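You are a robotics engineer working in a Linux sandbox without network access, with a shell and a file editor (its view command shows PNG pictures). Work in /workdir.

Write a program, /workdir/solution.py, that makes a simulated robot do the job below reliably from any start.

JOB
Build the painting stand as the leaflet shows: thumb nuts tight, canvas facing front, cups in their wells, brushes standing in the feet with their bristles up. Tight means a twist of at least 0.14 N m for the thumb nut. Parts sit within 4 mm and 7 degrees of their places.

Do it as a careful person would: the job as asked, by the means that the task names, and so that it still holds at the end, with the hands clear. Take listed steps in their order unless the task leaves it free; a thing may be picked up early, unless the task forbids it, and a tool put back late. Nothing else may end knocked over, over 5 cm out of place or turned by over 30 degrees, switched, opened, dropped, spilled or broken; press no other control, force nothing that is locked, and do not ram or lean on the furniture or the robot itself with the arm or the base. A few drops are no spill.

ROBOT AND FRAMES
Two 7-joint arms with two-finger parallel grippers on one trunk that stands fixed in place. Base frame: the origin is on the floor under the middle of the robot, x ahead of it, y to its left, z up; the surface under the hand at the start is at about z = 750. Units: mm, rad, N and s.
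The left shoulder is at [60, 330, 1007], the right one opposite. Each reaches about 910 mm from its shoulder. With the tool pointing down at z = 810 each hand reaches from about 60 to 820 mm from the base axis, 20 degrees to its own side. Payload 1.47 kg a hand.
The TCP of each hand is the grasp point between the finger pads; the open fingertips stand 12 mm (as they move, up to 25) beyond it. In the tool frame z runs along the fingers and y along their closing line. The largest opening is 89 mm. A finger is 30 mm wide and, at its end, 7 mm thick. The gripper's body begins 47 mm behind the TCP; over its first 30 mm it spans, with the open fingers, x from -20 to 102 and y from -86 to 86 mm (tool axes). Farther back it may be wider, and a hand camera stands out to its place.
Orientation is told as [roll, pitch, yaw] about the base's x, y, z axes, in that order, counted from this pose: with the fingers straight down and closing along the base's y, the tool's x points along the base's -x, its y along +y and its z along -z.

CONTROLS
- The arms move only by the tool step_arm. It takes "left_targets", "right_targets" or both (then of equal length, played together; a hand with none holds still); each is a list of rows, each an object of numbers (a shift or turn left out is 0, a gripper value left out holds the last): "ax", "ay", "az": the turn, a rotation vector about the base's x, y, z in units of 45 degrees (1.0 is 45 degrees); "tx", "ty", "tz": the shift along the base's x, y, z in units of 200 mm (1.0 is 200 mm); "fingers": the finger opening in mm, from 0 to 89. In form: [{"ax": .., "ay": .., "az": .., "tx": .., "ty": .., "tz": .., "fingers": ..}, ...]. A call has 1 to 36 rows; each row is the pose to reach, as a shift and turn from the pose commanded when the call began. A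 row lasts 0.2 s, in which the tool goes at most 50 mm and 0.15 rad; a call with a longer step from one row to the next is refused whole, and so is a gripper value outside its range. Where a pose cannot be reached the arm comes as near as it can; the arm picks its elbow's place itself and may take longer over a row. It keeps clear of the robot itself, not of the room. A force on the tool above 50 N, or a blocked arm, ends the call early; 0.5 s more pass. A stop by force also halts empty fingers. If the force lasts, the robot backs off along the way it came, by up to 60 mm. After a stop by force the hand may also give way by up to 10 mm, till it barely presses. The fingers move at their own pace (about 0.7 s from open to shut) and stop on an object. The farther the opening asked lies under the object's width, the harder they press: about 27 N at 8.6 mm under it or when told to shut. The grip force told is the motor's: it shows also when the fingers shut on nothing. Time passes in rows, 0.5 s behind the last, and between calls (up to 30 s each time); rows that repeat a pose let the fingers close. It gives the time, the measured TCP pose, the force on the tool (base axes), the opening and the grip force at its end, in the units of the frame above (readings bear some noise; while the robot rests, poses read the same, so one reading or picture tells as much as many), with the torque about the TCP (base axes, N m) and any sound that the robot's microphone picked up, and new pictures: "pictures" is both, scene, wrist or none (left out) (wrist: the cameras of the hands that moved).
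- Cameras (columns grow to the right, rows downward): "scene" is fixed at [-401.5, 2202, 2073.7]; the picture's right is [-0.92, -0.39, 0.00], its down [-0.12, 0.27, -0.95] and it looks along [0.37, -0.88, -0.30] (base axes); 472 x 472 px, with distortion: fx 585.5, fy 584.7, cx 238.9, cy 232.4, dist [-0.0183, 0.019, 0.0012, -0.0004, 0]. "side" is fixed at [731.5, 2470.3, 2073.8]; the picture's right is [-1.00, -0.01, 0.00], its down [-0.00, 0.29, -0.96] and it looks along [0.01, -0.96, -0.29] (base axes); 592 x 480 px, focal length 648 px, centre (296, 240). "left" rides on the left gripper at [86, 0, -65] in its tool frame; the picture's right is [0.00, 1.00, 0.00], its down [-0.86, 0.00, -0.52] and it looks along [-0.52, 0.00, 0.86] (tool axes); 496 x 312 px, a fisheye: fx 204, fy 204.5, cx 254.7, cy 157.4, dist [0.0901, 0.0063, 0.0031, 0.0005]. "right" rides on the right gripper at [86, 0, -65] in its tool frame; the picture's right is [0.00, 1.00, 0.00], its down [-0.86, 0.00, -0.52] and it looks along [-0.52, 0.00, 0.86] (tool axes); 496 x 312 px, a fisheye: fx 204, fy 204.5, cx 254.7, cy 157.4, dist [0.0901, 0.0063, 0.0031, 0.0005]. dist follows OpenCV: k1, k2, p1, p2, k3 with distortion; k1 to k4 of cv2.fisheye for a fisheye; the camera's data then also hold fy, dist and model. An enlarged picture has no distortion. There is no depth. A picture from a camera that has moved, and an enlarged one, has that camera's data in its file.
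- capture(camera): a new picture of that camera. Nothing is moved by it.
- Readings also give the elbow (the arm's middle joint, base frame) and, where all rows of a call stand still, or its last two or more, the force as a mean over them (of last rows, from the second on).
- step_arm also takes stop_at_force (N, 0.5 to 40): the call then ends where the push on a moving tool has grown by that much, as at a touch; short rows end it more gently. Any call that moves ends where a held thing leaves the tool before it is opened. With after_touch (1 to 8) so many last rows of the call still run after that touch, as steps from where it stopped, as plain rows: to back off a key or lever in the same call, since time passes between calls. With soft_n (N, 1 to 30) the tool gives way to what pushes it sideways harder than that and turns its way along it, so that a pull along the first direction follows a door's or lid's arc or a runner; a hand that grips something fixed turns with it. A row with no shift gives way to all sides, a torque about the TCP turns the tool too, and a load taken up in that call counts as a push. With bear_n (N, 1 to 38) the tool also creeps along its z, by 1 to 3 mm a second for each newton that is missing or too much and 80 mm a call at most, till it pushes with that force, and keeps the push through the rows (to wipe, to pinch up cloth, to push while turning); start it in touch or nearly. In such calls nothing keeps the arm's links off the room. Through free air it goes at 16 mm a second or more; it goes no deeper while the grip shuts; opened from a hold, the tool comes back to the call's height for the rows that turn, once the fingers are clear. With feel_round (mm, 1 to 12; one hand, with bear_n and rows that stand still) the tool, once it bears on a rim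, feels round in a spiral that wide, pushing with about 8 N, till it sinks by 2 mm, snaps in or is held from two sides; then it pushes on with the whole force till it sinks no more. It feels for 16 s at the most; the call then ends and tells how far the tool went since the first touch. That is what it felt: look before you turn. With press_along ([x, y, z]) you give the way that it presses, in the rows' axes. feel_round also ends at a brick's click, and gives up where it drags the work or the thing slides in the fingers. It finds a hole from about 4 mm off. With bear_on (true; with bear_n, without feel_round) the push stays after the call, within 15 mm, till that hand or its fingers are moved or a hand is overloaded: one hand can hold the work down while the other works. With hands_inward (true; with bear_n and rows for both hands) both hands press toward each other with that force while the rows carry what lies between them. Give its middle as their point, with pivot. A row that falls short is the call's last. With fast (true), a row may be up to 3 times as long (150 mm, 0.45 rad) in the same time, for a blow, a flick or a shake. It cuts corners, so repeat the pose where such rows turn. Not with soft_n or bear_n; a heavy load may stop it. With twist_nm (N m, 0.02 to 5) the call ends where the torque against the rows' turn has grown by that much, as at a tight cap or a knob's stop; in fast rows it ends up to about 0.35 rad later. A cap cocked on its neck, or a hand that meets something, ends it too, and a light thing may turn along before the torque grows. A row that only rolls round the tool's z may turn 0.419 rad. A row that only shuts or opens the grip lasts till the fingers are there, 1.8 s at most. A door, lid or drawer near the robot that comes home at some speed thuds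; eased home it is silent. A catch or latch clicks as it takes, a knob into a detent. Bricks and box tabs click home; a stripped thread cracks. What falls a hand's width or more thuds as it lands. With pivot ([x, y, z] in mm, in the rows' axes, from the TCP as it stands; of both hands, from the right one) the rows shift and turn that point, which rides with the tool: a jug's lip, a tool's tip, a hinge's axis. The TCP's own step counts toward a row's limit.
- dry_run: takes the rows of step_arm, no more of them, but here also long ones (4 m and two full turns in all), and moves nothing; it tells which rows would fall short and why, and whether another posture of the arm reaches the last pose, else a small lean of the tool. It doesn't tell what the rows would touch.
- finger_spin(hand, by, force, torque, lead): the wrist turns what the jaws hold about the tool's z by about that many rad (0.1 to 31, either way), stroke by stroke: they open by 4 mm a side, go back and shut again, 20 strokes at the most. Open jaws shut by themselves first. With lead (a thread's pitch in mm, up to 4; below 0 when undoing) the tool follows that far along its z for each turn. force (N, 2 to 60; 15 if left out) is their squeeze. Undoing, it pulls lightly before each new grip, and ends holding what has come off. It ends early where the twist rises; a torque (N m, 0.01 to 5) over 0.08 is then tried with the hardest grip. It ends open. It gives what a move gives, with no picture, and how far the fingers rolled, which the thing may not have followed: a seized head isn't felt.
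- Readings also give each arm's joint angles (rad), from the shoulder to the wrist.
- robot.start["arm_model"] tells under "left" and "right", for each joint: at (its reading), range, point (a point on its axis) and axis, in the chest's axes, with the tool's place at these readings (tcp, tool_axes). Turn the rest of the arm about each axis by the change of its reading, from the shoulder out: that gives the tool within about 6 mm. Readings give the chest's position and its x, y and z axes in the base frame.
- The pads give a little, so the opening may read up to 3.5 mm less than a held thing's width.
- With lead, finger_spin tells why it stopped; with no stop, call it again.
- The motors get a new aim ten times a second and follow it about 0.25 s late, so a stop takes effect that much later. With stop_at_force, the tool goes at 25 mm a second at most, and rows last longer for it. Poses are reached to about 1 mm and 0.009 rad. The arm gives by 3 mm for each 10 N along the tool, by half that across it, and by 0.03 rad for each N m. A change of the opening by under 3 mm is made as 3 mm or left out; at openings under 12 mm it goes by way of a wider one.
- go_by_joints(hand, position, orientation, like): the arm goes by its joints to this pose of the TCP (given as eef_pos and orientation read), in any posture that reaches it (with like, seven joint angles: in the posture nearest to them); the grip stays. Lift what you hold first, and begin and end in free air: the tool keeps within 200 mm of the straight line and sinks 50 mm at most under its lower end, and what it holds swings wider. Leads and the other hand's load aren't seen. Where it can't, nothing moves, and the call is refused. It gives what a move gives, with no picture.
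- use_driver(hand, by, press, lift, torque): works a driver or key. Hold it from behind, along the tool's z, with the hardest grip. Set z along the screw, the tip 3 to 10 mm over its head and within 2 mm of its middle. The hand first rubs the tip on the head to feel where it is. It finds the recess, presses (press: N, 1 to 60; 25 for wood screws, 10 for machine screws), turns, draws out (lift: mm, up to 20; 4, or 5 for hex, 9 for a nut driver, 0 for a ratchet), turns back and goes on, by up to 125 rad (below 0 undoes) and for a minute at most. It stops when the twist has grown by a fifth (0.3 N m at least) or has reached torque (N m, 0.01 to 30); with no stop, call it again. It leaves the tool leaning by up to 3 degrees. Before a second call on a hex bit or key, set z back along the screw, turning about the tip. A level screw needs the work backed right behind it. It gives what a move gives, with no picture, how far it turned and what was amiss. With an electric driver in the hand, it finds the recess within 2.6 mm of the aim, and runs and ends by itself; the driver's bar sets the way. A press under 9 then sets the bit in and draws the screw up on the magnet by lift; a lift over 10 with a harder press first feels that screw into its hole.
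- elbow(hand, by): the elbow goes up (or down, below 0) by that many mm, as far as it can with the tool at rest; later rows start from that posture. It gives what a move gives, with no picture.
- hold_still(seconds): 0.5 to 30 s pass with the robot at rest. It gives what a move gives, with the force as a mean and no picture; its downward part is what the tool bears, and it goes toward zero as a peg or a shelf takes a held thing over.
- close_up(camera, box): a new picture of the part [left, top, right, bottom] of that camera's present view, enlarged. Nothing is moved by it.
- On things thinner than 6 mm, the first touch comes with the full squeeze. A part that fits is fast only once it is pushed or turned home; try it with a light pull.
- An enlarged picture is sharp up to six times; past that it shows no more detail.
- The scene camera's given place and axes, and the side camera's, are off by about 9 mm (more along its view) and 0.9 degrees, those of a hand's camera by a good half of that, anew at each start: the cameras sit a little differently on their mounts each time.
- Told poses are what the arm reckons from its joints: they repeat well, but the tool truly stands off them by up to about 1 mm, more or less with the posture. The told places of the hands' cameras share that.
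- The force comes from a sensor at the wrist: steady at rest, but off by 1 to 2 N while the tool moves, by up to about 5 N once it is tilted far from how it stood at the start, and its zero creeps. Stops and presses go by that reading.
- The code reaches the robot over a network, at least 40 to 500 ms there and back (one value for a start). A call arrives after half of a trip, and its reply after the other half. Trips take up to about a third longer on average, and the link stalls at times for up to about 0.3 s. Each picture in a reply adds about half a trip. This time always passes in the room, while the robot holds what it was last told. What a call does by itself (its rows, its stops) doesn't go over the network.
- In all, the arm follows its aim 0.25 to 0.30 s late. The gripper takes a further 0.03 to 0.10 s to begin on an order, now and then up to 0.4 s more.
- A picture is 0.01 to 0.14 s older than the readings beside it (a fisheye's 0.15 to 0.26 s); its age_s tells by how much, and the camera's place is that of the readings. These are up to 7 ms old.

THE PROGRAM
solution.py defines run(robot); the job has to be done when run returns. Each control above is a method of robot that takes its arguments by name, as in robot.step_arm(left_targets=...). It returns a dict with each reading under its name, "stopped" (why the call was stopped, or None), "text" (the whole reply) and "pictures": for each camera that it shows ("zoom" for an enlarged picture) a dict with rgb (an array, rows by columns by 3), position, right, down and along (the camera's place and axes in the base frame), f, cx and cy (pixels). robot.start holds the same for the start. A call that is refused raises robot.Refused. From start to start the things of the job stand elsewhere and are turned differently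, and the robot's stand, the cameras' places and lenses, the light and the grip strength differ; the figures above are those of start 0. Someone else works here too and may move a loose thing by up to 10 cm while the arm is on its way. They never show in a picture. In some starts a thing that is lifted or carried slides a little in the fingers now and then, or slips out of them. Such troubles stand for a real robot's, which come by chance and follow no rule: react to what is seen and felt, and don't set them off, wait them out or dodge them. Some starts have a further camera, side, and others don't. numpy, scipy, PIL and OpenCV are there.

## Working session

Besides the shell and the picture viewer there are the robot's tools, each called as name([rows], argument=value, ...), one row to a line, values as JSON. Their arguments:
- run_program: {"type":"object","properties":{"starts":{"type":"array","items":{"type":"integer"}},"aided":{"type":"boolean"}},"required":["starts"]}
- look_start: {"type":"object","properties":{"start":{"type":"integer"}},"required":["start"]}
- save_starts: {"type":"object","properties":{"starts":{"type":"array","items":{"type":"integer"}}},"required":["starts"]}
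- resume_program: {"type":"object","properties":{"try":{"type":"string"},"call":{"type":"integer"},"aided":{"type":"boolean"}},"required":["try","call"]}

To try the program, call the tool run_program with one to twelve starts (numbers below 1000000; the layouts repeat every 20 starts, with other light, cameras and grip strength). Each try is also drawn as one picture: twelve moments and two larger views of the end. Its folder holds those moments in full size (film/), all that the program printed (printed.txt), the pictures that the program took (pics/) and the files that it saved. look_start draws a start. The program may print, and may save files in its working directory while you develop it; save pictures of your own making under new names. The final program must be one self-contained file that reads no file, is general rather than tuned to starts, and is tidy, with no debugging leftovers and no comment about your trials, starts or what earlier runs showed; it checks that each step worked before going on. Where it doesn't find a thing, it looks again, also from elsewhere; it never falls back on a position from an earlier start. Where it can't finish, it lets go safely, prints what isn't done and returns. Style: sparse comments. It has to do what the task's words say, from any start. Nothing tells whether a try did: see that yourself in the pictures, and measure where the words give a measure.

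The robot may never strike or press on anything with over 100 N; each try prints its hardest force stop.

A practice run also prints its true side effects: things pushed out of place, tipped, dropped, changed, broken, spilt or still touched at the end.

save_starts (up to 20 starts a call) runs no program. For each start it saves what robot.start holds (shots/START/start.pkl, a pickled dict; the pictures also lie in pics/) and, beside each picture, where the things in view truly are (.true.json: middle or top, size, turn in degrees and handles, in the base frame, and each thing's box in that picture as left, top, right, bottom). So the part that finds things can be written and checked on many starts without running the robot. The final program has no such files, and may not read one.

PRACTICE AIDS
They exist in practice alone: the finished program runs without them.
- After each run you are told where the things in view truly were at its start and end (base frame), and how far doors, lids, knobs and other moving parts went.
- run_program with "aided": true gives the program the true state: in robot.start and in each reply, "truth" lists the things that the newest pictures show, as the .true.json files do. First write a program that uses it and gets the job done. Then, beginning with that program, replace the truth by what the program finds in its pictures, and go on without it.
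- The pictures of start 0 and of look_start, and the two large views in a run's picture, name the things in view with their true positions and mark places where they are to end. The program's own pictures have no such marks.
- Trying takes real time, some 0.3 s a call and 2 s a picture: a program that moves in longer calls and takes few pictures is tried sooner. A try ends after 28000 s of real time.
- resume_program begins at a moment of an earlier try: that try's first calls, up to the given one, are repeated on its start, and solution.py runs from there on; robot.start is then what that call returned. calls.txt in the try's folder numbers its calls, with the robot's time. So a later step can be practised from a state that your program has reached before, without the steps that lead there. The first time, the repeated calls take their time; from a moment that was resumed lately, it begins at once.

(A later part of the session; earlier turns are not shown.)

```bash
cd /workdir; cat src/60_look.py src/15_kinds.py
```

```text
# ---------------------------------------------------------------- looking

class Rig:
    """The robot and what it knows of the room."""

    def __init__(self, robot):
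        self.robot = robot
        self.arms = [Arm(self, name, robot.start) for name in HANDS]
        self.parts, self.beam, self.props = [], None, Boxes()
        self.fixed = self.hiding = self.level = self.middle = self.sheet = None

    def furnish(self, clutter=0.0):
        """Sets out the board, the jig and the leaflet around the beam, and unknown things up to that height.
        Till the leaflet is found, a wide berth behind the board is left for it."""
        self.middle = self.beam.place.copy()
        self.level = pose(self.middle, turn(turn_of(self.beam.T)[2] * Z))
        sheet, wide = (self.level @ pose((158, 50, -BOARD)), 285) if self.sheet is None else (self.sheet, 214)
        easel = (Boxes.spans(((-2, 30), (-wide, wide), (0, 308))).at(SHEET_LEAN)
                 + Boxes.spans(((2, 210), (-wide, wide), (0, 6)), ((70, 210), (-wide, wide), (0, 110))))
        around = Boxes.spans(((-BOARD_X, BOARD_X), (-BOARD_Y, BOARD_Y), (-30, -TOUCH)), ((-31, 31), (-47, 47), (-5, 12)),
                             ((-25, 25), (-127, 127), (-5, 12)), ((-2000, 2000), (-2000, 2000), (-500, clutter - BOARD - TOUCH)))
        trunk = Boxes.spans(((-80, 60), (-70, 70), (700, 1560)), *[((-10, 130), (y - 70, y + 70), (700, 1000)) for y in (-330, 330)])
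        self.fixed = around.at(self.level) + easel.at(sheet) + trunk
        self.hiding = Boxes.spans(*[span for s in (-1, 1) for span in (((s * 25, s * 30), (-45, 45), (-5, 11)),
                                                                       ((-24, 24), (s * 121, s * 126), (-5, 11)))],
                                  ((1 - BOARD_X, BOARD_X - 1), (1 - BOARD_Y, BOARD_Y - 1), (-30, -1.5)),
                                  ((-2000, 2000), (-2000, 2000), (-500, -1.5 - BOARD))).at(self.level)
        if self.sheet is not None:
            self.hiding += Boxes.spans(((3, 5), (-208, 208), (8, 298))).at(self.sheet @ SHEET_LEAN)

    def ground(self, spot):
        """The height of the board or the table there."""
        x, y = apply(inv(self.beam.T), np.r_[spot[:2], self.middle[2]])[:2]
        return self.middle[2] - (0 if abs(x) < BOARD_X and abs(y) < BOARD_Y else BOARD)

    def blind(self, *parts):
        """What can hide these parts."""
        return Boxes.join([self.hiding] + [p.kind.opaque.at(p.T) for p in self.parts if p not in parts])


TABLE, FRONT, BOARD, BOARD_X, BOARD_Y = 750.0, 240.0, 12.0, 134.0, 440.0
CLUTTER, TOUCH, LEVEL = 112.0, 0.8, 1e-5
SHEET_LEAN = spin(28 * DEG * Y)
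GRID = np.array([(0, 100.4 * k, z) for k in range(-2, 3) for z in range(16, 277, 8)]
                + [(0, y, 13 + 88 * k) for k in range(4) for y in range(-196, 200, 8)])


def open_up(arm):
    """Opens the empty hand as far as there is room, which clears its camera's view."""
    boxes = Room(arm).boxes
    for opening in () if arm.load else (OPEN, 60.0, 40.0):
        if opening > arm.width + 8 and hand_boxes(opening).at(arm.T).gap(boxes) > 5:
            arm.grip(opening)


def park(arm):
    spot = np.array([300, 400 * arm.side, arm.rig.middle[2] + 330])
    if norm(arm.T[:3, 3] - spot) < 30:
        return
    poses = np.array([pose(spot, turn(t * DEG * Z) @ TOOL_DOWN) for t in (0, 60, -60, 120, -120)])
    q, cost = reachable(arm, poses, Room(arm), arm.q)
    travel(arm, q.reshape(-1, 7)[(cost + 2 * strides(q, arm.q)).argmin()])
    open_up(arm)


def visit(arm, postures):
    """Goes to the first of the postures that a way leads to; tells whether there was one."""
    for q in itertools.islice(postures, 3):
        try:
            travel(arm, q)
            return True
        except NoWay:
            pass
    return False


def camera_axes(azimuth, elevation, roll=0, dip=0):
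    """Of a camera that looks from that side and height (degrees), rolled and dipped."""
    a, e = azimuth * DEG, elevation * DEG
    along = -np.array([np.cos(e) * np.cos(a), np.cos(e) * np.sin(a), np.sin(e)])
    right = unit(cross(Z, along))
    return np.c_[right, cross(along, right), along] @ turn(roll * DEG * Z) @ turn(dip * DEG * X), along


def look_from(arm, cameras):
    """Puts the camera at one of these poses, by choice an early one; tells whether it could."""
    room = Room(arm)
    q, cost = reachable(arm, np.array(cameras) @ inv(CAMERA), room, arm.q)
    q, cost = q.reshape(-1, 7), (cost + strides(q, arm.q) + np.arange(len(q))[:, None]).ravel()
    cost[room.gaps(q, arm.boxes) < 30] = np.inf
    return visit(arm, (q[k] for k in np.argsort(cost) if np.isfinite(cost[k])))


def find_beam(rig):
    """Finds the base beam; gives the arm that saw it best."""
    for spot in (None, (330, 200), (450, 130), (250, 300)):
        found = []
        for arm in rig.arms:
            if spot:
                arm.move(raised(arm.aim, max(TABLE + 380 - arm.aim[2, 3], 0)))
                arm.move(pose((spot[0], spot[1] * arm.side, TABLE + 380), TOOL_DOWN))
            view = arm.whole_view()
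            for _, T in Chart([view], TABLE + BOARD + 14, (250, -400), (850, 400)).suggest(KIT['beam'], Z, lambda _: TABLE + BOARD, 4):
                T = T @ spin(np.pi * Z) if T[0, 0] < 0 else T
                beam, *ledges = [settled(KIT[name], T @ F, [view], Boxes(), 9, None, (12, 12, 2, 0.01, 0.01, 0.1)) for name, F in
                                 (('beam', np.eye(4)), ('ledge', pose(7 * Z)), ('ledge', pose(7 * Z, turn(np.pi * Z))))]
                if beam.score > max(0.7, *(ledge.score for ledge in ledges)):
                    found.append((beam.worth, pose(np.r_[beam.T[:2, 3], TABLE + BOARD], turn(turn_of(beam.T)[2] * Z)), arm))
        dev.log('beam', [(round(float(w)), T[:3, 3].round().tolist(), a.name) for w, T, a in found])
        if found:
            _, T, arm = max(found, key=lambda f: f[0])
            rig.beam = Part(KIT['beam'], T)
            rig.beam.built = True
            rig.parts.append(rig.beam)
            rig.furnish(CLUTTER)
            return arm
    raise Trouble('the base beam is not in sight')


def calibrate(arm):
    """Finds how the camera sits on its mount and how it tints, from views of the beam from many sides."""
    rig = arm.rig
    beam, views = rig.beam, []
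    halves = [Boxes.spans(((-24, 24), y, (0, BEAM_TOP))).corners() for y in ((-120, 0), (0, 120))]
    park(arm.other)
    for azimuth, *others in ((180, 85, 0, -20), (180, 35, 0, 0), (110, 40, 0, 0), (90, 88, 0, -20), (180, 70, 180, 0)):
        axes, along = camera_axes(arm.side * azimuth, *others)
        if look_from(arm, [pose(apply(beam.T, BEAM_TOP * Z) - far * along, axes) for far in (210, 250, 290)]):
            views += arm.close_ups(*[apply(beam.T, half) for half in halves])
            body = Body(beam.kind, beam.T, (8, 8, 1, LEVEL, LEVEL, 0.02))
            fit([body], views, rig.blind(beam), 12 if len(views) < 7 else 5, mounts=True)
            beam.T = body.T
            dev.log('calibrate', arm.name, twist_between(np.eye(4), arm.eye.mount) * dev.K, beam.place, body.score)
    top = apply(beam.T, [(x, y, BEAM_TOP) for x in (-17, -12, 12, 17) for y in range(-80, 81, 10)])
    rgb = np.concatenate([view.sample(uv[view.inside(uv)][None])[0] for view in views
                          for uv in [view.project(top)] if view.inside(uv).any()] + [np.zeros((0, 3))])
    if (rgb[:, 0] < 240).sum() > 20:
        arm.eye.tint = np.median(chroma(rgb[rgb[:, 0] < 240], PAINTS['beech']), 1)
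    body = Body(beam.kind, raised(beam.T, TABLE + BOARD - beam.place[2]), (8, 8, 0.5, LEVEL, LEVEL, 0.02))
    traces = fit([body], views, rig.blind(beam), 1.5, (0.4, 0.001), True)
    dev.draw('calibrate', traces, views)
    dev.log('calibrated', arm.name, twist_between(np.eye(4), arm.eye.mount) * dev.K, body.T[:3, 3], turn_of(body.T) * 1e3, body.score, arm.eye.tint)
    if len(views) < 6 or body.score < 0.6:
        raise Trouble(f'the {arm.name} camera could not be lined up on the base beam')
    beam.T = beam.home = body.T
    rig.furnish(CLUTTER)


def place_of_sheet(views, near):
    """The pose of the leaflet's foot at which its printed grid meets the most dark lines, and the share that does."""
    lines = []
    for view in views:
        grey = cv2.GaussianBlur(view.rgb.min(2).astype(np.float32), (0, 0), 0.8)
        paper = cv2.morphologyEx(grey, cv2.MORPH_CLOSE, np.ones((7, 7)))
        lines.append(np.clip(((paper - grey) / (paper + 30) - 0.03) / 0.06, 0, 1).astype(np.float32))
    for spans, slack in (((45, 130, 0.2), 7), ((9, 9, 0.03), 3)):
        steps = [np.arange(-span, span + 1e-6, slack * size) for span, size in zip(spans, (0.5, 0.5, 0.003))]
        poses = np.array([near @ pose((x, y, 0), turn(yaw * Z)) for x, y, yaw in itertools.product(*steps)])
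        wide = [cv2.blur(cv2.dilate(line, np.ones((slack, slack))), (3, 3)) for line in lines]
        shares = []
        for some in np.array_split(poses @ SHEET_LEAN, len(poses) // 300 + 1):
            points = (GRID @ some[:, :3, :3].transpose(0, 2, 1) + some[:, None, :3, 3]).reshape(-1, 3)
            met = [cv2.remap(line, view.project(points).reshape(len(some), -1, 2).astype(np.float32), None, cv2.INTER_LINEAR)
                   for view, line in zip(views, wide)]
            shares += list(np.max(met, 0).mean(1))
        near = poses[np.argmax(shares)]
    return near, max(shares)


def find_leaflet(rig):
    """Finds where the leaflet stands behind the board."""
    near = rig.level @ pose((175, 50, -BOARD))
    grid = apply(near @ SHEET_LEAN, GRID)
    spot, views = grid.mean(0), []
    eyes = spot + sphere_of_eyes((25, 40), (380,))
    for arm in nearest_first(rig, spot):
        park(arm.other)
        if visit(arm, vantages(arm, spot, eyes, 4 * unit(eyes - spot)[:, 0], Room(arm), grid[::9])):
            views += arm.close_ups(*[around(spot + y * Y, 140) for y in (-140, 0, 140)])
            dev.keep('leaflet', (rig, views))
            sheet, share = place_of_sheet(views, near)
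            dev.log('leaflet', twist_between(near, sheet) * dev.K, share)
            if share > 0.45:
                rig.sheet = sheet
                return


def overlook(arm, spot):
    """Views of the table around the spot from straight above; none if the arm can't get there."""
    above = np.r_[spot[:2], arm.rig.middle[2]]
    cameras = [pose(above + shift, camera_axes(180 + yaw * arm.side, 89, 0, -18)[0])
               for shift in ((-20, 0, 430), (-60, 0, 400), (-120, 40 * arm.side, 380)) for yaw in (0, 25)]
    if not look_from(arm, cameras):
        return []
    arm.rest()
    return [arm.zoom(np.array([arm.lens['cx'] + column, row]), 60) for column in (-112, 0, 112) for row in (60, 172)]


def around(spot, radius):
    return spot + radius * np.r_[np.eye(3), -np.eye(3)]


def nearest_first(rig, spot):
    return sorted(rig.arms, key=lambda arm: norm(arm.chain.point[0] - spot))


def search(rig, kinds, spots):
    """Looks from above at one spot after another till parts of all these kinds are found; gives the kinds still missing."""
    kinds, sights = list(kinds), []
    for group in spots:
        for spot in group:
            for arm in nearest_first(rig, spot):
                park(arm.other)
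                sights.append(overlook(arm, spot))
                if sights[-1]:
                    break
        dev.keep('survey', (rig, sights))
        for body in recognise(kinds, sights, rig):
            part = Part(body.shape, body.T)
            part.found_at(body)
            rig.parts.append(part)
            kinds.remove(part.kind)
            dev.log('found', part.kind.name, part.place, body.T[2, :3], body.score, body.lead / body.count, part.flat, part.sure)
            if body.flat and apply(body.T, part.kind.solid.corners())[:, 2].min() > rig.middle[2] + part.kind.perch - 3:
                rig.props += part.kind.props_at(part.T)
        if not kinds:
            break
    return kinds


def whole_table(rig):
    return [[rig.middle + (x, y, 0) for x, y in group] for group in (
        ((0, 130), (0, 390), (0, -130), (0, -390)), ((170, -220), (170, -430)), ((170, 430), (-110, 250), (-110, -250)))]


def close_looks(rig, part, count=2):
    """Close-ups of a part from sides that show its outline and its holes."""
    spot, views, ways = part.place.copy(), [], []
    eyes = spot + sphere_of_eyes((35, 55, 80), (150 + 0.6 * norm(part.kind.high),))
    rims = apply(part.T, part.kind.table[part.kind.table[:, 13] > 0, :3])
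    cost = np.zeros(len(eyes))
    for spots, radius in ((spot[None], 999), (rims, 1.5)) if len(rims) else ((spot[None], 999),):
        seen = in_sight(part, spots, radius, eyes, rig.blind(part))
        cost -= np.log((seen + 1) / (seen.max() + 1))
    if part.kind.name == 'canvas':
        cost += 2 * unit(eyes - spot) @ part.T[:3, 0]
    for arm in nearest_first(rig, spot):
        if len(ways) < count:
            park(arm.other)
        while len(ways) < count:
            sameness = sum(4 * np.maximum(unit(eyes - spot) @ way - 0.6, 0) for way in ways)
            if not visit(arm, vantages(arm, spot, eyes, cost + sameness, Room(arm), part.boxes.corners())):
                break
            views += arm.close_ups(np.r_[part.boxes.corners(), around(spot, 35)])
            ways.append(unit(apply(arm.T, CAMERA[:3, 3]) - spot))
    return views


def inspect(rig, part):
    """Takes a close look at how a loose part lies; tells whether it is there."""
    views, blind = close_looks(rig, part), rig.blind(part)
    body = best_pose(part.kind, part.T, views, blind, (0.8, 0.003), True)
    body = grounded(body, views, blind, (0.8, 0.003), rig.ground)
    dev.draw('inspect', body.traces, views)
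    dev.log('inspect', part.kind.name, twist_between(part.T, body.T) * dev.K, body.score, body.lead / (body.count + 1), body.flat)
    if body.score > LIKELY:
        part.found_at(body)
        part.sure = part.inspected = True
    return body.score > LIKELY


def rotations(axis, count, flip=None):
    turns = [spin(axis * 2 * np.pi * k / count) for k in range(count)]
    return turns + ([T @ spin(flip * np.pi) for T in turns] if flip is not None else [])


class Kind(Shape):
    """A part of the kit. Its frame lies as the stand's does once it is built in:
    x to the back, y to the left, z up."""

    def __init__(self, name, paint, grams, turns=(np.eye(4),), rests=(Z,), step=2.5):
        super().__init__(paint, step)
        self.name, self.weight, self.turns, self.rests = name, grams / 102, list(turns), rests
        self.pinches, self.props = [], Boxes()
        self.round = len(self.turns) >= 12
        self.handle, self.upright, self.play = np.zeros(3), 0.0, (0.3, 0.3, 0.3, 0.003, 0.003, 0.005)
        self.heart, self.aside, self.perch = np.zeros(3), np.zeros(3), 0.0

    def fancy(self, grasps, middles):
        """What speaks against these grasps for building it in."""
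        coaxial = (1 + grasps[..., 2, 2]) * 50 + norm(grasps[..., :2, 3])
        return norm(middles - self.handle) / 35 + self.upright * coaxial

    def way(self, T):
        """The level direction in which it is longest at this pose."""
        return unit(T[:3, np.argmax((self.high - self.low) * norm(T[:2, :3].T))] * (1, 1, 0))

    def props_at(self, T):
        way = self.way(T)
        return self.props.at(pose(T[:3, 3], np.c_[way, cross(Z, way), Z]))

    def pinch(self, axis, *faces):
        """The fingers may close along this axis on these spans."""
        self.pinches.append((axis, Boxes.spans(*faces)))
        return self

    def bar(self, x, y, z, *axes):
        for axis in axes:
            self.pinch(axis, (x, y, z))
        return self.slab(x, y, z)

    def disc(self, radius, low, high):
        for a in (0, 30 * DEG, 60 * DEG):
            self.solid += Boxes([(0, 0, (low + high) / 2)], [(radius, 0.27 * radius, (high - low) / 2)]).at(spin(a * Z))
            self.solid += Boxes([(0, 0, (low + high) / 2)], [(0.27 * radius, radius, (high - low) / 2)]).at(spin(a * Z))
        for a in (0, 45 * DEG):
            self.opaque += Boxes([(0, 0, (low + high) / 2)], [(0.7 * radius, 0.7 * radius, (high - low) / 2 - 0.1)]).at(spin(a * Z))
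        return self


POST_Y, FOOT_Y, WELL_Y, BRUSH_X, BEAM_TOP, SHOULDER, GROOVE = 66.0, 100.0, 102.0, -64.0, 32.0, 89.0, -1.0


def kit():
    both = (-1, 1)
    beam = Kind('beam', 'beech', 200)
    a, b = FOOT_Y - 9.3, FOOT_Y + 9.3
    beam.prism([(-120, 0), (120, 0), (120, 32), (b, 32), (b, 12), (a, 12), (a, 32), (-a, 32), (-a, 12), (-b, 12),
                (-b, 32), (-120, 32)], 0, -24, 24)
    beam.fill(*[((-24, 24), y, (0, 32)) for y in ((-a, a), (b, 120), (-120, -b))], ((-24, 24), (-120, 120), (0, 12)))
    beam.slot(0, 0, (8.5, 20.5), (32, 1))

    post = Kind('post', 'beech', 22, rotations(Z, 4), (X,)).bar((-6, 6), (-6, 6), (-111, SHOULDER), 0)
    post.tube(SHOULDER, 111, 3, painted=False).ring(0, 0, 3, (111, 1), hole=False, count=12)
    post.solid += Boxes.spans(((-3, 3), (-3, 3), (SHOULDER, 111)))
    post.opaque += Boxes.spans(((-2.1, 2.1), (-2.1, 2.1), (SHOULDER, 110.8)))

    foot = Kind('foot', 'beech', 42, rests=(Z, Y, X))
    foot.prism([(-13, -80), (13, -80), (13, 80), (-13, 80), (-13, 24.4), (-0.7, 24.4), (-0.7, -24.4), (-13, -24.4)],
               1, -9, 9).ring(BRUSH_X, 0, 3.8, (13, 1))
    legs = [(x, (-9, 9), (-13, 13)) for x in ((-80, -24.4), (24.4, 80))]
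    bridge = ((-24.4, 24.4), (-9, 9), (-0.7, 13))
    foot.fill(bridge, *legs).pinch(1, bridge, *legs).pinch(2, legs[0]).pinch(2, legs[1])

    block = Kind('block', 'walnut', 18, rotations(Z, 4, X), step=2.0).bar((-16, 16), (-16, 16), (-15, 15), 0, 2)
    block.slot(0, 0, (12.8, 12.8), (15, 1), (-15, -1))

    faces = ((7, 1), (-7, -1))
    ledge = Kind('ledge', 'beech', 100, rests=(Z, X)).bar((-27.5, 27.5), (-124, 124), (-7, 7), 0, 2)
    ledge.pinch(0, ((-27.5, -20), (-50, 50), (GROOVE + 1, 7)))
    ledge.solid = Boxes.spans(((-27.5, 27.5), (-124, 124), (-7, GROOVE)), ((-27.5, -20), (-76, 76), (-7, 7)),
                              ((-3, 27.5), (-76, 76), (-7, 7)), *[((-27.5, 27.5), (s * 76, s * 124), (-7, 7)) for s in both])
    ledge.slot(5.5, 0, (9.1, 21.1), *faces).slot(-11.5, 0, (17, 152), (7, 1))
    clamp = Kind('clamp', 'cherry', 70, rests=(Z, X)).bar((-24.5, 24.5), (-84, 84), (-7, 7), 0, 2)
    clamp.slot(12.5, 0, (9, 21), *faces).slot(-4.5, 0, (17, 152), (-7, -1))
    rail = Kind('rail', 'beech', 30, rotations(Z, 2, X), (Z, X)).bar((-12, 12), (-84, 84), (-6, 6), 0, 2)
    rail.slot(0, 0, (9, 21), (6, 1), (-6, -1))
    for side in both:
        beam.slot(0, side * POST_Y, (12.1, 12.1), (32, 1))
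        ledge.slot(5.5, side * POST_Y, (12.6, 12.6), *faces).ring(-0.5, side * WELL_Y, 15.4, (7, 1), count=32)
        clamp.slot(12.5, side * POST_Y, (12.6, 12.6), *faces)
        rail.ring(0, side * POST_Y, 3.6, (6, 1), (-6, -1))

    canvas = Kind('canvas', 'linen', 60, rests=(Z, X, Y), step=4).bar((-8, 8), (-75, 75), (-50, 50), 0)
    mast = Kind('mast', 'cherry', 25, rotations(Z, 2, X), (X, Y)).bar((-4, 4), (-10, 10), (-120, 120), 0, 1)

    washer = Kind('washer', 'steel', 8, rotations(Z, 24, X), step=1.5).disc(10, -2, 2)
    washer.ring(0, 0, 10, (2, 1), (-2, -1), hole=False, depth=4, count=32).ring(0, 0, 3.6, (2, 1), (-2, -1))
    washer.pinch(0, ((-10, 10), (-1, 1), (-2, 2)))

    nut = Kind('nut', 'brass', 45, rotations(Z, 12), (Z, X), 1.5).disc(13, -2, 7.5).disc(8, -7.5, -2)
    nut.prism([(13.5 * np.cos(t), 13.5 * np.sin(t)) for t in (np.arange(12) + 0.5) * 30 * DEG], 2, -2, 7.5, False)
    nut.ring(0, 0, 3.2, (7.5, 1), (-7.5, -1)).ring(0, 0, 8, (-7.5, -1), hole=False, depth=5)
    nut.tube(-2, 7.5, 13.2).tube(-7.5, -2, 8).pinch(0, ((-13, 13), (-3, 3), (-2, 7.5)))

    cup = Kind('cup', 'steel', 10, rotations(Z, 24), (Z, X), 2.0).disc(15, -14, 14).tube(-14, 14, 15)
    cup.ring(0, 0, 15, (-14, -1), hole=False, count=32).ring(0, 0, 14.7, (14, 1), count=48)
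    cup.pinch(0, ((-15, 15), (-1, 1), (-14, 14)))

    brush = Kind('brush', 'red', 6, rotations(Z, 24), (X,)).fill(((-3.6, 3.6), (-3.6, 3.6), (-65, 65)))
    brush.opaque = Boxes.spans(((-2.4, 2.4), (-2.4, 2.4), (-64, 48)))
    brush.tube(-63, 24.7, 3.5).band(24.7, 3.5).tube(24.7, 46.7, 3.5, 2.8, False).tube(54, 63, 2.6, 0.5, False)
    brush.ring(0, 0, 3.2, (-65, -1), hole=False, count=10).pinch(0, ((-3.6, 3.6), (-1, 1), (-65, 26)))
    beam.play, post.play = (1.2, 1.2, 1.0, 0.003, 0.003, 0.003), (0.2, 0.2, 0.3, 0.0015, 0.0015, 0.006)
    canvas.play = brush.play = (0.8, 0.8, 0.4, 0.005, 0.015, 0.01)
    block.play = nut.play = washer.play = (0.4, 0.4, 0.4, 0.01, 0.01, 0.05)
    post.handle, brush.handle, nut.upright = -45 * Z, -15 * Z, 10.0
    canvas.props = Boxes.spans(*[((-41, 41), (s * 8.5, s * 15), (-50, -37)) for s in both])
    post.props = mast.props = Boxes.spans(*[((s * 64, s * 75), (-24, 24), (-13, -5)) for s in both])
    brush.props = Boxes.spans(*[((s * 25, s * 35), (-9.5, 9.5), (-10, 3)) for s in both])
    washer.props = Boxes.spans(((-4, 4), (-4, 4), (-9, -2)))
    post.heart, brush.heart, canvas.aside = -11 * Z, -18 * Z, -16 * X
    post.perch = mast.perch = washer.perch = brush.perch = 7.0
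    return {k.name: k.done() for k in (beam, post, foot, block, ledge, canvas, clamp, rail, mast, washer, nut, cup, brush)}


KIT = kit()
STOCK = [KIT[name] for name in ('ledge', 'clamp', 'canvas', 'mast', 'post', 'post', 'foot', 'foot', 'rail', 'block',
                                'block', 'brush', 'brush', 'nut', 'nut', 'cup', 'cup', 'washer', 'washer')]
```

```bash
cd /workdir; cat src/35_find.py; cat dev.py; cat t_drop.py; cat t_p.py
```

```text
# ---------------------------------------------------------------- finding parts in pictures

CELL = 2.0
SURE, LIKELY = 0.8, 0.55
FLAT = (6, 6, 0.1, 1e-4, 1e-4, 0.1)


def up_to(axis):
    """A turn that brings this axis of a part to the top."""
    return spin(np.pi * X) if axis[2] < -0.9 else spin(unit(cross(axis, Z)) * angle(axis, Z))


class Chart:
    """The views of one station laid flat on a level plane: colours, and how the edges run."""

    def __init__(self, views, level, low, high):
        self.station, self.level, self.low = views[0].station, level, np.asarray(low, float)
        x, y = np.meshgrid(*[np.arange(a, b, CELL) for a, b in zip(low, high)], indexing='ij')
        points = np.c_[x.ravel(), y.ravel(), np.full(x.size, level)]
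        layers, depth = np.zeros(x.shape + (5,), np.float32), np.zeros(x.shape)
        for view in views:
            uv = view.project(points)
            blur = 0.4 * CELL * view.f[0] / (self.station.T[2, 3] - level)
            rgb = cv2.remap(cv2.GaussianBlur(view.rgb.astype(np.float32), (0, 0), blur),
                            uv.reshape(*x.shape, 2).astype(np.float32), None, cv2.INTER_LINEAR)
            log = np.log(rgb + 30)
            log = 2 * log - log.mean(2, keepdims=True)
            gx, gy = cv2.Sobel(log, -1, 0, 1) / 4, cv2.Sobel(log, -1, 1, 0) / 4
            xx, yy, xy = (gx * gx).mean(2), (gy * gy).mean(2), (gx * gy).mean(2)
            inside = cv2.distanceTransform(view.inside(uv).reshape(x.shape).astype(np.uint8), cv2.DIST_C, 3)
            better = inside > np.maximum(depth, 1)
            layers[better] = np.dstack([rgb, np.dstack([xx - yy, 2 * xy]) / (xx + yy + 0.15 ** 2)[..., None]])[better]
            depth[better] = inside[better]
        self.rgb, self.edges = layers[..., :3], cv2.GaussianBlur(layers[..., 3:], (0, 0), 0.7)

    def colour(self, paint):
        if paint == 'linen':
            return sky_blue(self.rgb, self.station.eye.tint)
        like = likeness(self.rgb, paint, self.station.eye.tint)
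        if paint == 'steel':
            grey = self.rgb.mean(2) + 5
            like = like * np.clip(np.log(cv2.medianBlur(grey.clip(0, 255).astype(np.uint8), 25) / grey + 1e-3) / 0.2, 0, 1)
        return like

    def suggest(self, kind, rest, ground, most=5):
        """Rough poses at which the part, lying with that axis up, would match, each with its merit."""
        R = up_to(rest)
        corners = apply(R, kind.solid.corners())
        top, length = corners[:, 2].max(), norm(corners[:, :2]).max()
        P, tangent, out, weight, sort = kind.seen_from(3000 * rest + 1e-3, 6000)
        P, tangent = (apply(R, v) @ (1, 1j, 0) for v in (P, tangent))
        normal = 1j * tangent * np.sign((apply(R, out) @ (1, -1j, 0) * 1j * tangent).real)
        weight = weight * np.where(sort == 0, 1, 0.4)
        weight, painted = weight / weight.sum(), (sort == 0) / max((sort == 0).sum(), 1)
        eye = self.station.T[:3, 3]
        z = 0.7 * kind.perch - corners[:, 2].min()
        scale = (eye[2] - self.level) / (eye[2] - self.level + 14 - z - top)
        half = int(scale * (length + 6) / CELL) + 1
        layers = np.dstack([self.edges, self.colour(kind.paint)]).astype(np.float32)
        layers = cv2.copyMakeBorder(layers, half, half, half, half, cv2.BORDER_CONSTANT)
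        upright = kind.round and abs(rest[2]) > 0.9
        yaws = np.linspace(0, np.pi, 1 if upright else int(np.pi * length / 6) + 3, endpoint=False)
        best, best_yaw = np.full(self.rgb.shape[:2], -9.0), np.zeros(self.rgb.shape[:2])
        for yaw in yaws:
            spun = np.exp(1j * yaw)
            cells = [(scale * (P + d * normal) * spun / CELL).round() for d in (0, -3, 4)]
            rows, columns = (int(max(np.abs(f(c)).max() for c in cells)) for f in (np.real, np.imag))
            pattern = np.zeros((2 * rows + 1, 2 * columns + 1, 3), np.float32)
            double = (normal * spun) ** 2 * weight
            for cell, layer, amount in ((0, 0, double.real), (0, 1, double.imag), (1, 2, 0.4 * painted),
                                        (2, 2, (1.5 if kind.paint == 'linen' else -0.2) * painted)):
                np.add.at(pattern[..., layer], (cells[cell].real.astype(int) + rows, cells[cell].imag.astype(int) + columns), amount)
            merit = cv2.matchTemplate(layers[half - rows:len(layers) - half + rows, half - columns:layers.shape[1] - half + columns],
                                      pattern, cv2.TM_CCORR)
            best_yaw[merit > best] = yaw
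            best = np.maximum(best, merit)
        peaks = np.argwhere(best >= cv2.dilate(best, np.ones((13, 13))))
        found = []
        for i, j in peaks[np.argsort(-best[tuple(peaks.T)])[:most]]:
            xy = eye[:2] + (self.low + CELL * np.array([i, j]) - eye[:2]) / scale
            found.append((best[i, j], pose(np.r_[xy, ground(xy) + z], turn(best_yaw[i, j] * Z)) @ R))
        return found


@functools.cache
def lookalikes(kind):
    """The turns that leave a part's rough outline as it is but not the part itself."""
    size, found = kind.high - kind.low, []
    for R in sorted(Rotation.create_group('O').as_matrix().round(), key=lambda R: -np.trace(R)):
        T = pose(kind.heart) @ pose(R=R) @ pose(-kind.heart)
        if (np.abs(np.log(np.abs(R) @ size / size)) < 0.4).all() and not any(
                np.allclose(T, F @ S, atol=1e-6) for F in found for S in kind.turns):
            found.append(T)
    return found


def showing(views, kind, T):
    corners = apply(T, np.r_[kind.solid.corners(), [np.zeros(3)]])
    return [view for view in views if view.inside(view.project(corners), -20).any()]


def painting(T, views, blind):
    """How much of the canvas's front is blue, and how much brighter its upper half, the sky, is; None if unseen."""
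    grid = np.array([(-8, y, z) for y in range(-66, 67, 12) for z in range(-42, 43, 12)])
    points, colours, heights = apply(T, grid), [np.zeros((0, 3))], []
    for view in views:
        eye, uv = view.station.T[:3, 3], view.project(points)
        seen = view.inside(uv) & ~(blind + view.station.blind).hides(points, eye)
        if seen.any() and unit(eye - T[:3, 3]) @ T[:3, 0] < -0.15:
            colours.append(view.sample(uv[seen][None])[0])
            heights += list(grid[seen, 2])
    rgb, upper = np.concatenate(colours), np.array(heights) > 0
    if min(upper.sum(), (~upper).sum()) < 8:
        return None
    return sky_blue(rgb, views[0].station.eye.tint).mean(), np.log((rgb[upper].mean() + 5) / (rgb[~upper].mean() + 5))


def colours_at(points, views, blind):
    """The colours at some groups of points, from each view that shows a group's first point."""
    found = [np.zeros((0, points.shape[1], 3))]
    for view in views:
        uv = view.project(points.reshape(-1, 3)).reshape(len(points), -1, 2)
        seen = view.inside(uv[:, 0]) & ~(blind + view.station.blind).hides(points[:, 0], view.station.T[:3, 3])
        if seen.any():
            found.append(view.sample(uv[seen]))
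    return np.concatenate(found)


def filling(kind, T, views, blind):
    """How well the colours inside the part's outline suit it."""
    like = np.concatenate([likeness(colours_at(apply(T, kind.core)[:, None], [view], blind), kind.paint, view.station.eye.tint)
                           for view in views] + [np.zeros((0, 1))])
    return np.minimum(3 * like, 1).sum() / max(len(like), 1)


def shine(T, views, blind):
    """How much of a cup's rim stands out as a bright line."""
    ring = [[(r * np.cos(t), r * np.sin(t), 14.2) for r in (14.7, 14.2, 15.2, 12.5, 17)] for t in np.arange(0, 360, 10) * DEG]
    grey = colours_at(apply(T, ring), views, blind + KIT['cup'].opaque.at(T)).mean(2) + 10
    return np.clip(np.log(grey[:, :3].max(1) / grey[:, 3:].min(1)) / 0.2, 0, 1) @ (grey[:, :3].max(1) > 1.03 * grey[:, 3:].max(1)) / (len(grey) + 5)


def settled(kind, T, views, blind, reach, sway=None, sigma=(12, 12, 4, 0.1, 0.1, 0.1)):
    body, views = Body(kind, T, sigma), showing(views, kind, T)
    body.traces = fit([body], views, blind + kind.props_at(T), reach, sway) if views else []
    if kind.name == 'canvas':
        blue, sky = painting(body.T, views, blind) or (0.05, 0.02 * body.T[2, 2])
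        body.score *= min(0.6 + 2 * blue, 1.15)
        body.worth += body.count * min(blue, 0.3) * (2 + np.sign(sky))
    elif kind.name == 'cup':
        body.credit(0.5 * (shine(body.T, views, blind) - 0.6))
    else:
        body.credit(min(filling(kind, body.T, views, blind) - 0.8, 0))
    return body


def askew(kind, T):
    """Twists to the ways in which a part seen at T might lie instead: higher, lower, leaning on something, or toppled."""
    way, shifts = kind.way(T), [6 * Z, 12 * Z]
    if (kind.high - kind.low).max() > 60:
        shifts, leans = shifts + [13 * way], [22 * way, 45 * way, 13 * cross(Z, way)]
    else:
        leans = [lean * turn(a * DEG * Z) @ way for a in (0, 45, 90, 135) for lean in (26, 85)[:len(kind.rests)]]
    return [side * twist for twist in [np.r_[shift, 0, 0, 0] for shift in shifts]
            + [np.r_[0, 0, 0, lean * DEG] for lean in leans] for side in (1, -1)]


def best_pose(kind, T, views, blind, sway, thorough):
    """The pose near T that the views bear out best. Its lead tells by how much it beats the lookalikes."""
    best = settled(kind, T, views, blind, 9, sway)
    for twist in askew(kind, T) if thorough else ():
        if best.score < 0.9:
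            best = max(best, settled(kind, nudged(T, twist), views, blind, 8, sway), key=lambda b: b.worth)
    rivals = [best]
    if best.score > 0.35:
        rivals += [settled(kind, best.T @ F, views, blind, 5, sway) for F in lookalikes(kind)[1:]]
    best.worth += 0.01 * best.count
    rivals.sort(key=lambda b: -b.worth)
    rivals[0].lead = rivals[0].worth - rivals[1].worth if len(rivals) > 1 else np.inf
    return rivals[0]


def laid_flat(kind, T, level):
    """The nearest pose in which the part rests squarely at that level."""
    axis = np.argmax(np.abs(T[2, :3]))
    up = T[:3, axis] * np.sign(T[2, axis])
    flat = nudged(T, np.r_[0, 0, 0, unit(cross(up, Z)) * angle(up, Z)])
    return raised(flat, level - apply(flat, kind.solid.corners())[:, 2].min())


def grounded(body, views, blind, sway, ground):
    """The body lying flat on the board, the table or its props, if the views allow that."""
    kind = body.shape
    lowest = apply(body.T, kind.solid.corners())[:, 2].min()
    level = max(ground(point) for point in apply(body.T, 0.8 * kind.core))
    flats = [settled(kind, laid_flat(kind, body.T, level + perch), views, blind, 4, sway, FLAT)
             for perch in {0, kind.perch} if abs(level + perch - lowest) < 14]
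    flat = max(flats, key=lambda b: b.worth, default=None)
    if flat is None or flat.score < body.score - 0.06:
        return body
    flat.flat, flat.lead = True, body.lead
    return flat


def overlap(kind, T, others):
    """Whether the part would take up room that one of the others has."""
    return kind.solid.grown(-2).at(T).gap(Boxes.join(o.solid.at(at) for o, at in others), 1) < -0.5


def recognise(kinds, sights, rig, without=()):
    """Looks for parts of these kinds in the views of some stations; gives the bodies found."""
    views = sum(sights, [])
    level = rig.middle[2] + 10
    charts = []
    for sight in filter(None, sights):
        beam, station = Body(rig.beam.kind, rig.beam.T, (0.01, 0.01, 0.01, 1e-5, 1e-5, 1e-5)), sight[0].station
        fit([beam], showing(sight, beam.shape, beam.T), rig.blind(rig.beam), 6, (1.0, 0.004))
        dev.log('registered', station.sway * dev.K, beam.score, beam.count, level=1)
        if beam.score > 0.7:
            station.told = station.T @ inv(station.eye.mount)
        station.sway, below = np.zeros(6), station.T[:2, 3]
        charts.append(Chart(sight, level, below - (250, 230), below + (330, 230)))
    known = [(p.kind, p.T) for p in rig.parts if p not in without]
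    wanted, found, tried, doubtful = list(kinds), [], {}, []

    def taken():
        return known + [(b.shape, b.T) for b in found]

    def examine(kind, T, thorough):
        blind = Boxes.join([rig.hiding] + [k.opaque.at(at) for k, at in taken()])
        body = best_pose(kind, T, views, blind, (0.4, 0.0007), thorough)
        if body.score > 0.45:
            body = grounded(body, views, blind, (0.6, 0.0015), rig.ground)
        gap = kind.solid.at(body.T).gap(blind)
        body.credit(-0.02 * max(gap - kind.perch - 6, -3 - gap, 0))
        return body if gap > -7 and body.count > 50 else None

    def accept(bodies, least):
        for body in sorted(bodies, key=lambda b: 0.15 * (abs(b.T[2, :3] @ b.shape.rests[0]) < 0.5) - b.score):
            if body.score > least and body.shape in wanted and not overlap(body.shape, body.T, taken()):
                wanted.remove(body.shape)
                found.append(body)

    for thorough in (False, True):
        for kind in dict.fromkeys(wanted):
            hints = [hint for rest in (kind.rests[1:] if thorough else kind.rests[:1]) for chart in charts
                     for hint in chart.suggest(kind, rest, rig.ground)]
            tried[kind] = sorted(tried.get(kind, []) + hints, key=lambda hint: -hint[0])
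            seen = []
            for merit, T in tried[kind]:
                if kind not in wanted or len(seen) > 3 + wanted.count(kind):
                    break
                if overlap(kind, T, taken()) or any(norm(T[:3, 3] - S[:3, 3]) < 12 and abs(T[2, :3] @ S[2, :3]) > 0.9 for S in seen):
                    continue
                seen.append(T)
                if thorough and not kind.perch:
                    T = raised(T, rig.middle[2] - BOARD / 2 - rig.ground(T[:3, 3]))
                body = examine(kind, T, thorough)
                dev.log('   try', kind.name, thorough, float(merit), T[:3, 3].round(), *([body.T[:3, 3].round(), body.score, body.count, body.lead] if body else []), level=1)
                if body:
                    doubtful.append(body)
                    odd = kind.paint == 'steel' and abs(body.T[2, 2]) < 0.5 or kind.name == 'block' and not body.flat
                    accept([body], SURE + 0.1 * odd)
    accept(doubtful, LIKELY)
    return found
import pickle, time, os
from PIL import Image
np.set_printoptions(precision=2, suppress=True, linewidth=200)
class Dev:
    verbose = 0
    K = (1, 1, 1, 1e3, 1e3, 1e3)
    def __init__(s):
        s.calls = 0; s.clock = 0; s.n = 0; s.t0 = time.time(); s.file = 'log.txt'; s.text = ''
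    def log(s, *a, level=0):
        if level > s.verbose: return
        t = ' '.join(('%.2f' % x if isinstance(x, float) else str(x)) for x in a)
        t = '[%d %.0fs c%.0f] %s' % (s.calls, s.clock, time.process_time(), t)
        if s.file is None: print(t)
        else: open(s.file, 'a').write(t + '\n')
    def plan(s, plan):
        if plan: s.log('plan', plan.part.kind.name, plan.arm.name, 'direct' if plan.stroke else 'DETOUR', 'cost', float(plan.cost), 'tip', apply(plan.grasp, tip_of(plan.width) * Z).round(), 'w', float(plan.width), 'pick z', (plan.start @ plan.grasp)[:3, 2], 'put z', (plan.goal @ plan.grasp)[:3, 2], 'x', (plan.goal @ plan.grasp)[:3, 0], 'up', plan.start[2, :3], plan.goal[2, :3])
    def wrap(s, robot):
        class R:
            start, Refused = robot.start, robot.Refused
            def __getattr__(r, name):
                def f(**k):
                    s.calls += 1
                    try: reply = getattr(robot, name)(**k)
                    except robot.Refused as e:
                        s.log('REFUSED', name, e, {a: np.round(b, 2).tolist() for a, b in k.items() if a in ('position', 'orientation', 'like')}); raise
                    s.clock = reply.get('clock', s.clock); s.text = reply.get('text', '')
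                    opts = {a: b for a, b in k.items() if not a.endswith('targets') and a not in ('like',)}
                    if s.file: open('texts.txt', 'a').write('#%d %s %s\n%s\n' % (s.calls, name, opts, s.text if name not in ('capture', 'close_up') else ''))
                    return reply
                return f
        return R()
    def draw(s, name, traces, views, cols=4):
        ims = []
        for v in views:
            im = np.ascontiguousarray(v.rgb).copy()
            for t in traces:
                if t.view is v:
                    m = t.misses()[0]; ok = ((np.abs(m) < np.maximum(1.3, .25 * t.scale)[:, None]) * t.merit).max(1) > 0.15
                    for (x, y), o in zip(v.project(apply(t.body.T, t.P)), ok):
                        cv2.circle(im, (int(x * 16), int(y * 16)), 16, (0, 255, 0) if o else (255, 0, 255), -1, cv2.LINE_AA, 4)
            ims.append(im[::-1, ::-1])
        if not ims: return
        cols = min(cols, len(ims)); h = max(i.shape[0] for i in ims)
        M = np.zeros((-(-len(ims) // cols) * h, cols * 496, 3), np.uint8)
        for k, i in enumerate(ims): M[k // cols * h:k // cols * h + i.shape[0], k % cols * 496:k % cols * 496 + i.shape[1]] = i
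        Image.fromarray(M).save('d%04d_%s.jpg' % (s.calls, name), quality=88)
    def keep(s, name, thing):
        class P(pickle.Pickler):
            def persistent_id(p, o):
                if isinstance(o, Kind): return ('kind', o.name)
                if isinstance(o, np.ndarray) and o.dtype == np.uint8 and o.ndim == 3: return ('jpg', cv2.imencode('.jpg', o[..., ::-1], [1, 97, cv2.IMWRITE_JPEG_SAMPLING_FACTOR, cv2.IMWRITE_JPEG_SAMPLING_FACTOR_444])[1].tobytes())
                if isinstance(o, Trace): return ('none', '')
                if type(o).__name__ == 'R': return ('robot', '')
                if isinstance(o, type) and globals().get(o.__name__) is o: return ('class', o.__name__)
        if s.file: P(open('k%04d_%s.pkl' % (s.calls, name), 'wb')).dump(thing)
    def load(s, path, robot=None):
        class U(pickle.Unpickler):
            def persistent_load(u, p): return None if p[0] == 'none' else np.ascontiguousarray(cv2.imdecode(np.frombuffer(p[1], np.uint8), 1)[..., ::-1]) if p[0] == 'jpg' else KIT[p[1]] if p[0] == 'kind' else globals()[p[1]] if p[0] == 'class' else robot
        return U(open(path, 'rb')).load()
dev = Dev()
Rig.sheet = None

ATTEMPTS = 4
_fill = fill
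def fill(seat):
    if None in seat.parts: return dev.log('STOPPED', 'skipped')
    try: _fill(seat)
    except Trouble as t: dev.log('STOPPED', t)
"""t_drop.py layout n kinds...: whole recoveries of parts lying at random"""
exec(open('fake.py').read().split("if __name__")[0])
i,n=int(sys.argv[1]),int(sys.argv[2]);rig=load_rig(i);stub();rnd=np.random.default_rng(i)
RESTS={'foot':[Z,Y,-Y,-Z],'post':[X],'block':[Z,X],'ledge':[Z,-Z],'canvas':[X,-X],'clamp':[Z,-Z],'rail':[Z,X],'mast':[X],'washer':[Z],'nut':[Z,-Z,X],'cup':[Z,X,-Z],'brush':[X]}
for seat in leaflet(rig):
    part=[p for p in rig.parts if p.kind is seat.kind and not p.built][0]
    if seat.kind.name in sys.argv[3:] and not seat.title.startswith('left'):
        for rest in RESTS[seat.kind.name][int(os.environ.get('R',0)):]:
            for k in range(n):
                others=Boxes.join([rig.props,rig.fixed]+[p.boxes for p in rig.parts if p is not part]);t=time.process_time()
                while True:
                    xy=rig.middle+(rnd.uniform(-190,190),rnd.uniform(-330,330),0)
                    yaw=rnd.normal()*.5 if seat.kind.name in('canvas',) else rnd.uniform(0,6.3)
                    part.T=laid_flat(part.kind,pose(xy,turn(yaw*Z))@up_to(rest),rig.ground(xy))
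                    if part.boxes.gap(others)>0.3 and len({rig.ground(c) for c in part.boxes.corners()})==1: break
                part.flat=part.sure=True;part.built=False;seat.part=None;part.failed=[];notes.clear();at=(part.place-rig.middle)[:2].round().astype(int).tolist()
                for a in rig.arms: a.load=None;park(a)
                fill(seat)
                say(i,seat.kind.name,rest.astype(int).tolist(),at,'%.0f'%(yaw/DEG),'OK' if seat.part else 'FAIL',' '.join(notes)[:200],'%.0fs'%(time.process_time()-t),flush=True)
    part.T=seat.frame();seat.take_in(part)
exec(open('fake.py').read().split("if __name__")[0])
rig=load_rig(0);stub()
for seat in leaflet(rig):
    part=[p for p in rig.parts if p.kind is seat.kind and not p.built][0]
    if seat.kind.name=='ledge': break
    part.T=seat.frame();seat.take_in(part)
import inspect as I
src=open('src/75_shift.py').read();a=src.index('def clasp_plan');b=src.index('def roll_over')
src=src[a:b].replace("                continue\n            routes","                C[(len(path)>30,gaps_at(load, np.array([start]), things, 2).min()<1,gaps_at(load, np.array([goal]), things, 2).min()<1,gaps_at(load, np.array(path), things, 2).min()<1,gaps_at(kind.solid, np.array(path[1:-1]), things, 5).min() < 4)]+=1;continue\n            routes").replace("            if all(q is not None","            C[tuple(q is None for q in first)]+=1\n            if all(q is not None")
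exec(src)
import collections
for xy in ((-23,280),(-56,-303)):
    C=collections.Counter()
    part.T=laid_flat(part.kind,pose(rig.middle+(*xy,0))@up_to(-Z),rig.middle[2])
    t=time.process_time();say(xy,clasp_plan(rig,part) is not None,time.process_time()-t)
    for k,v in C.items(): say([bool(x) for x in k],v)
say([(p.kind.name,(p.place-rig.middle).round()[:2]) for p in rig.parts if not p.built])
```

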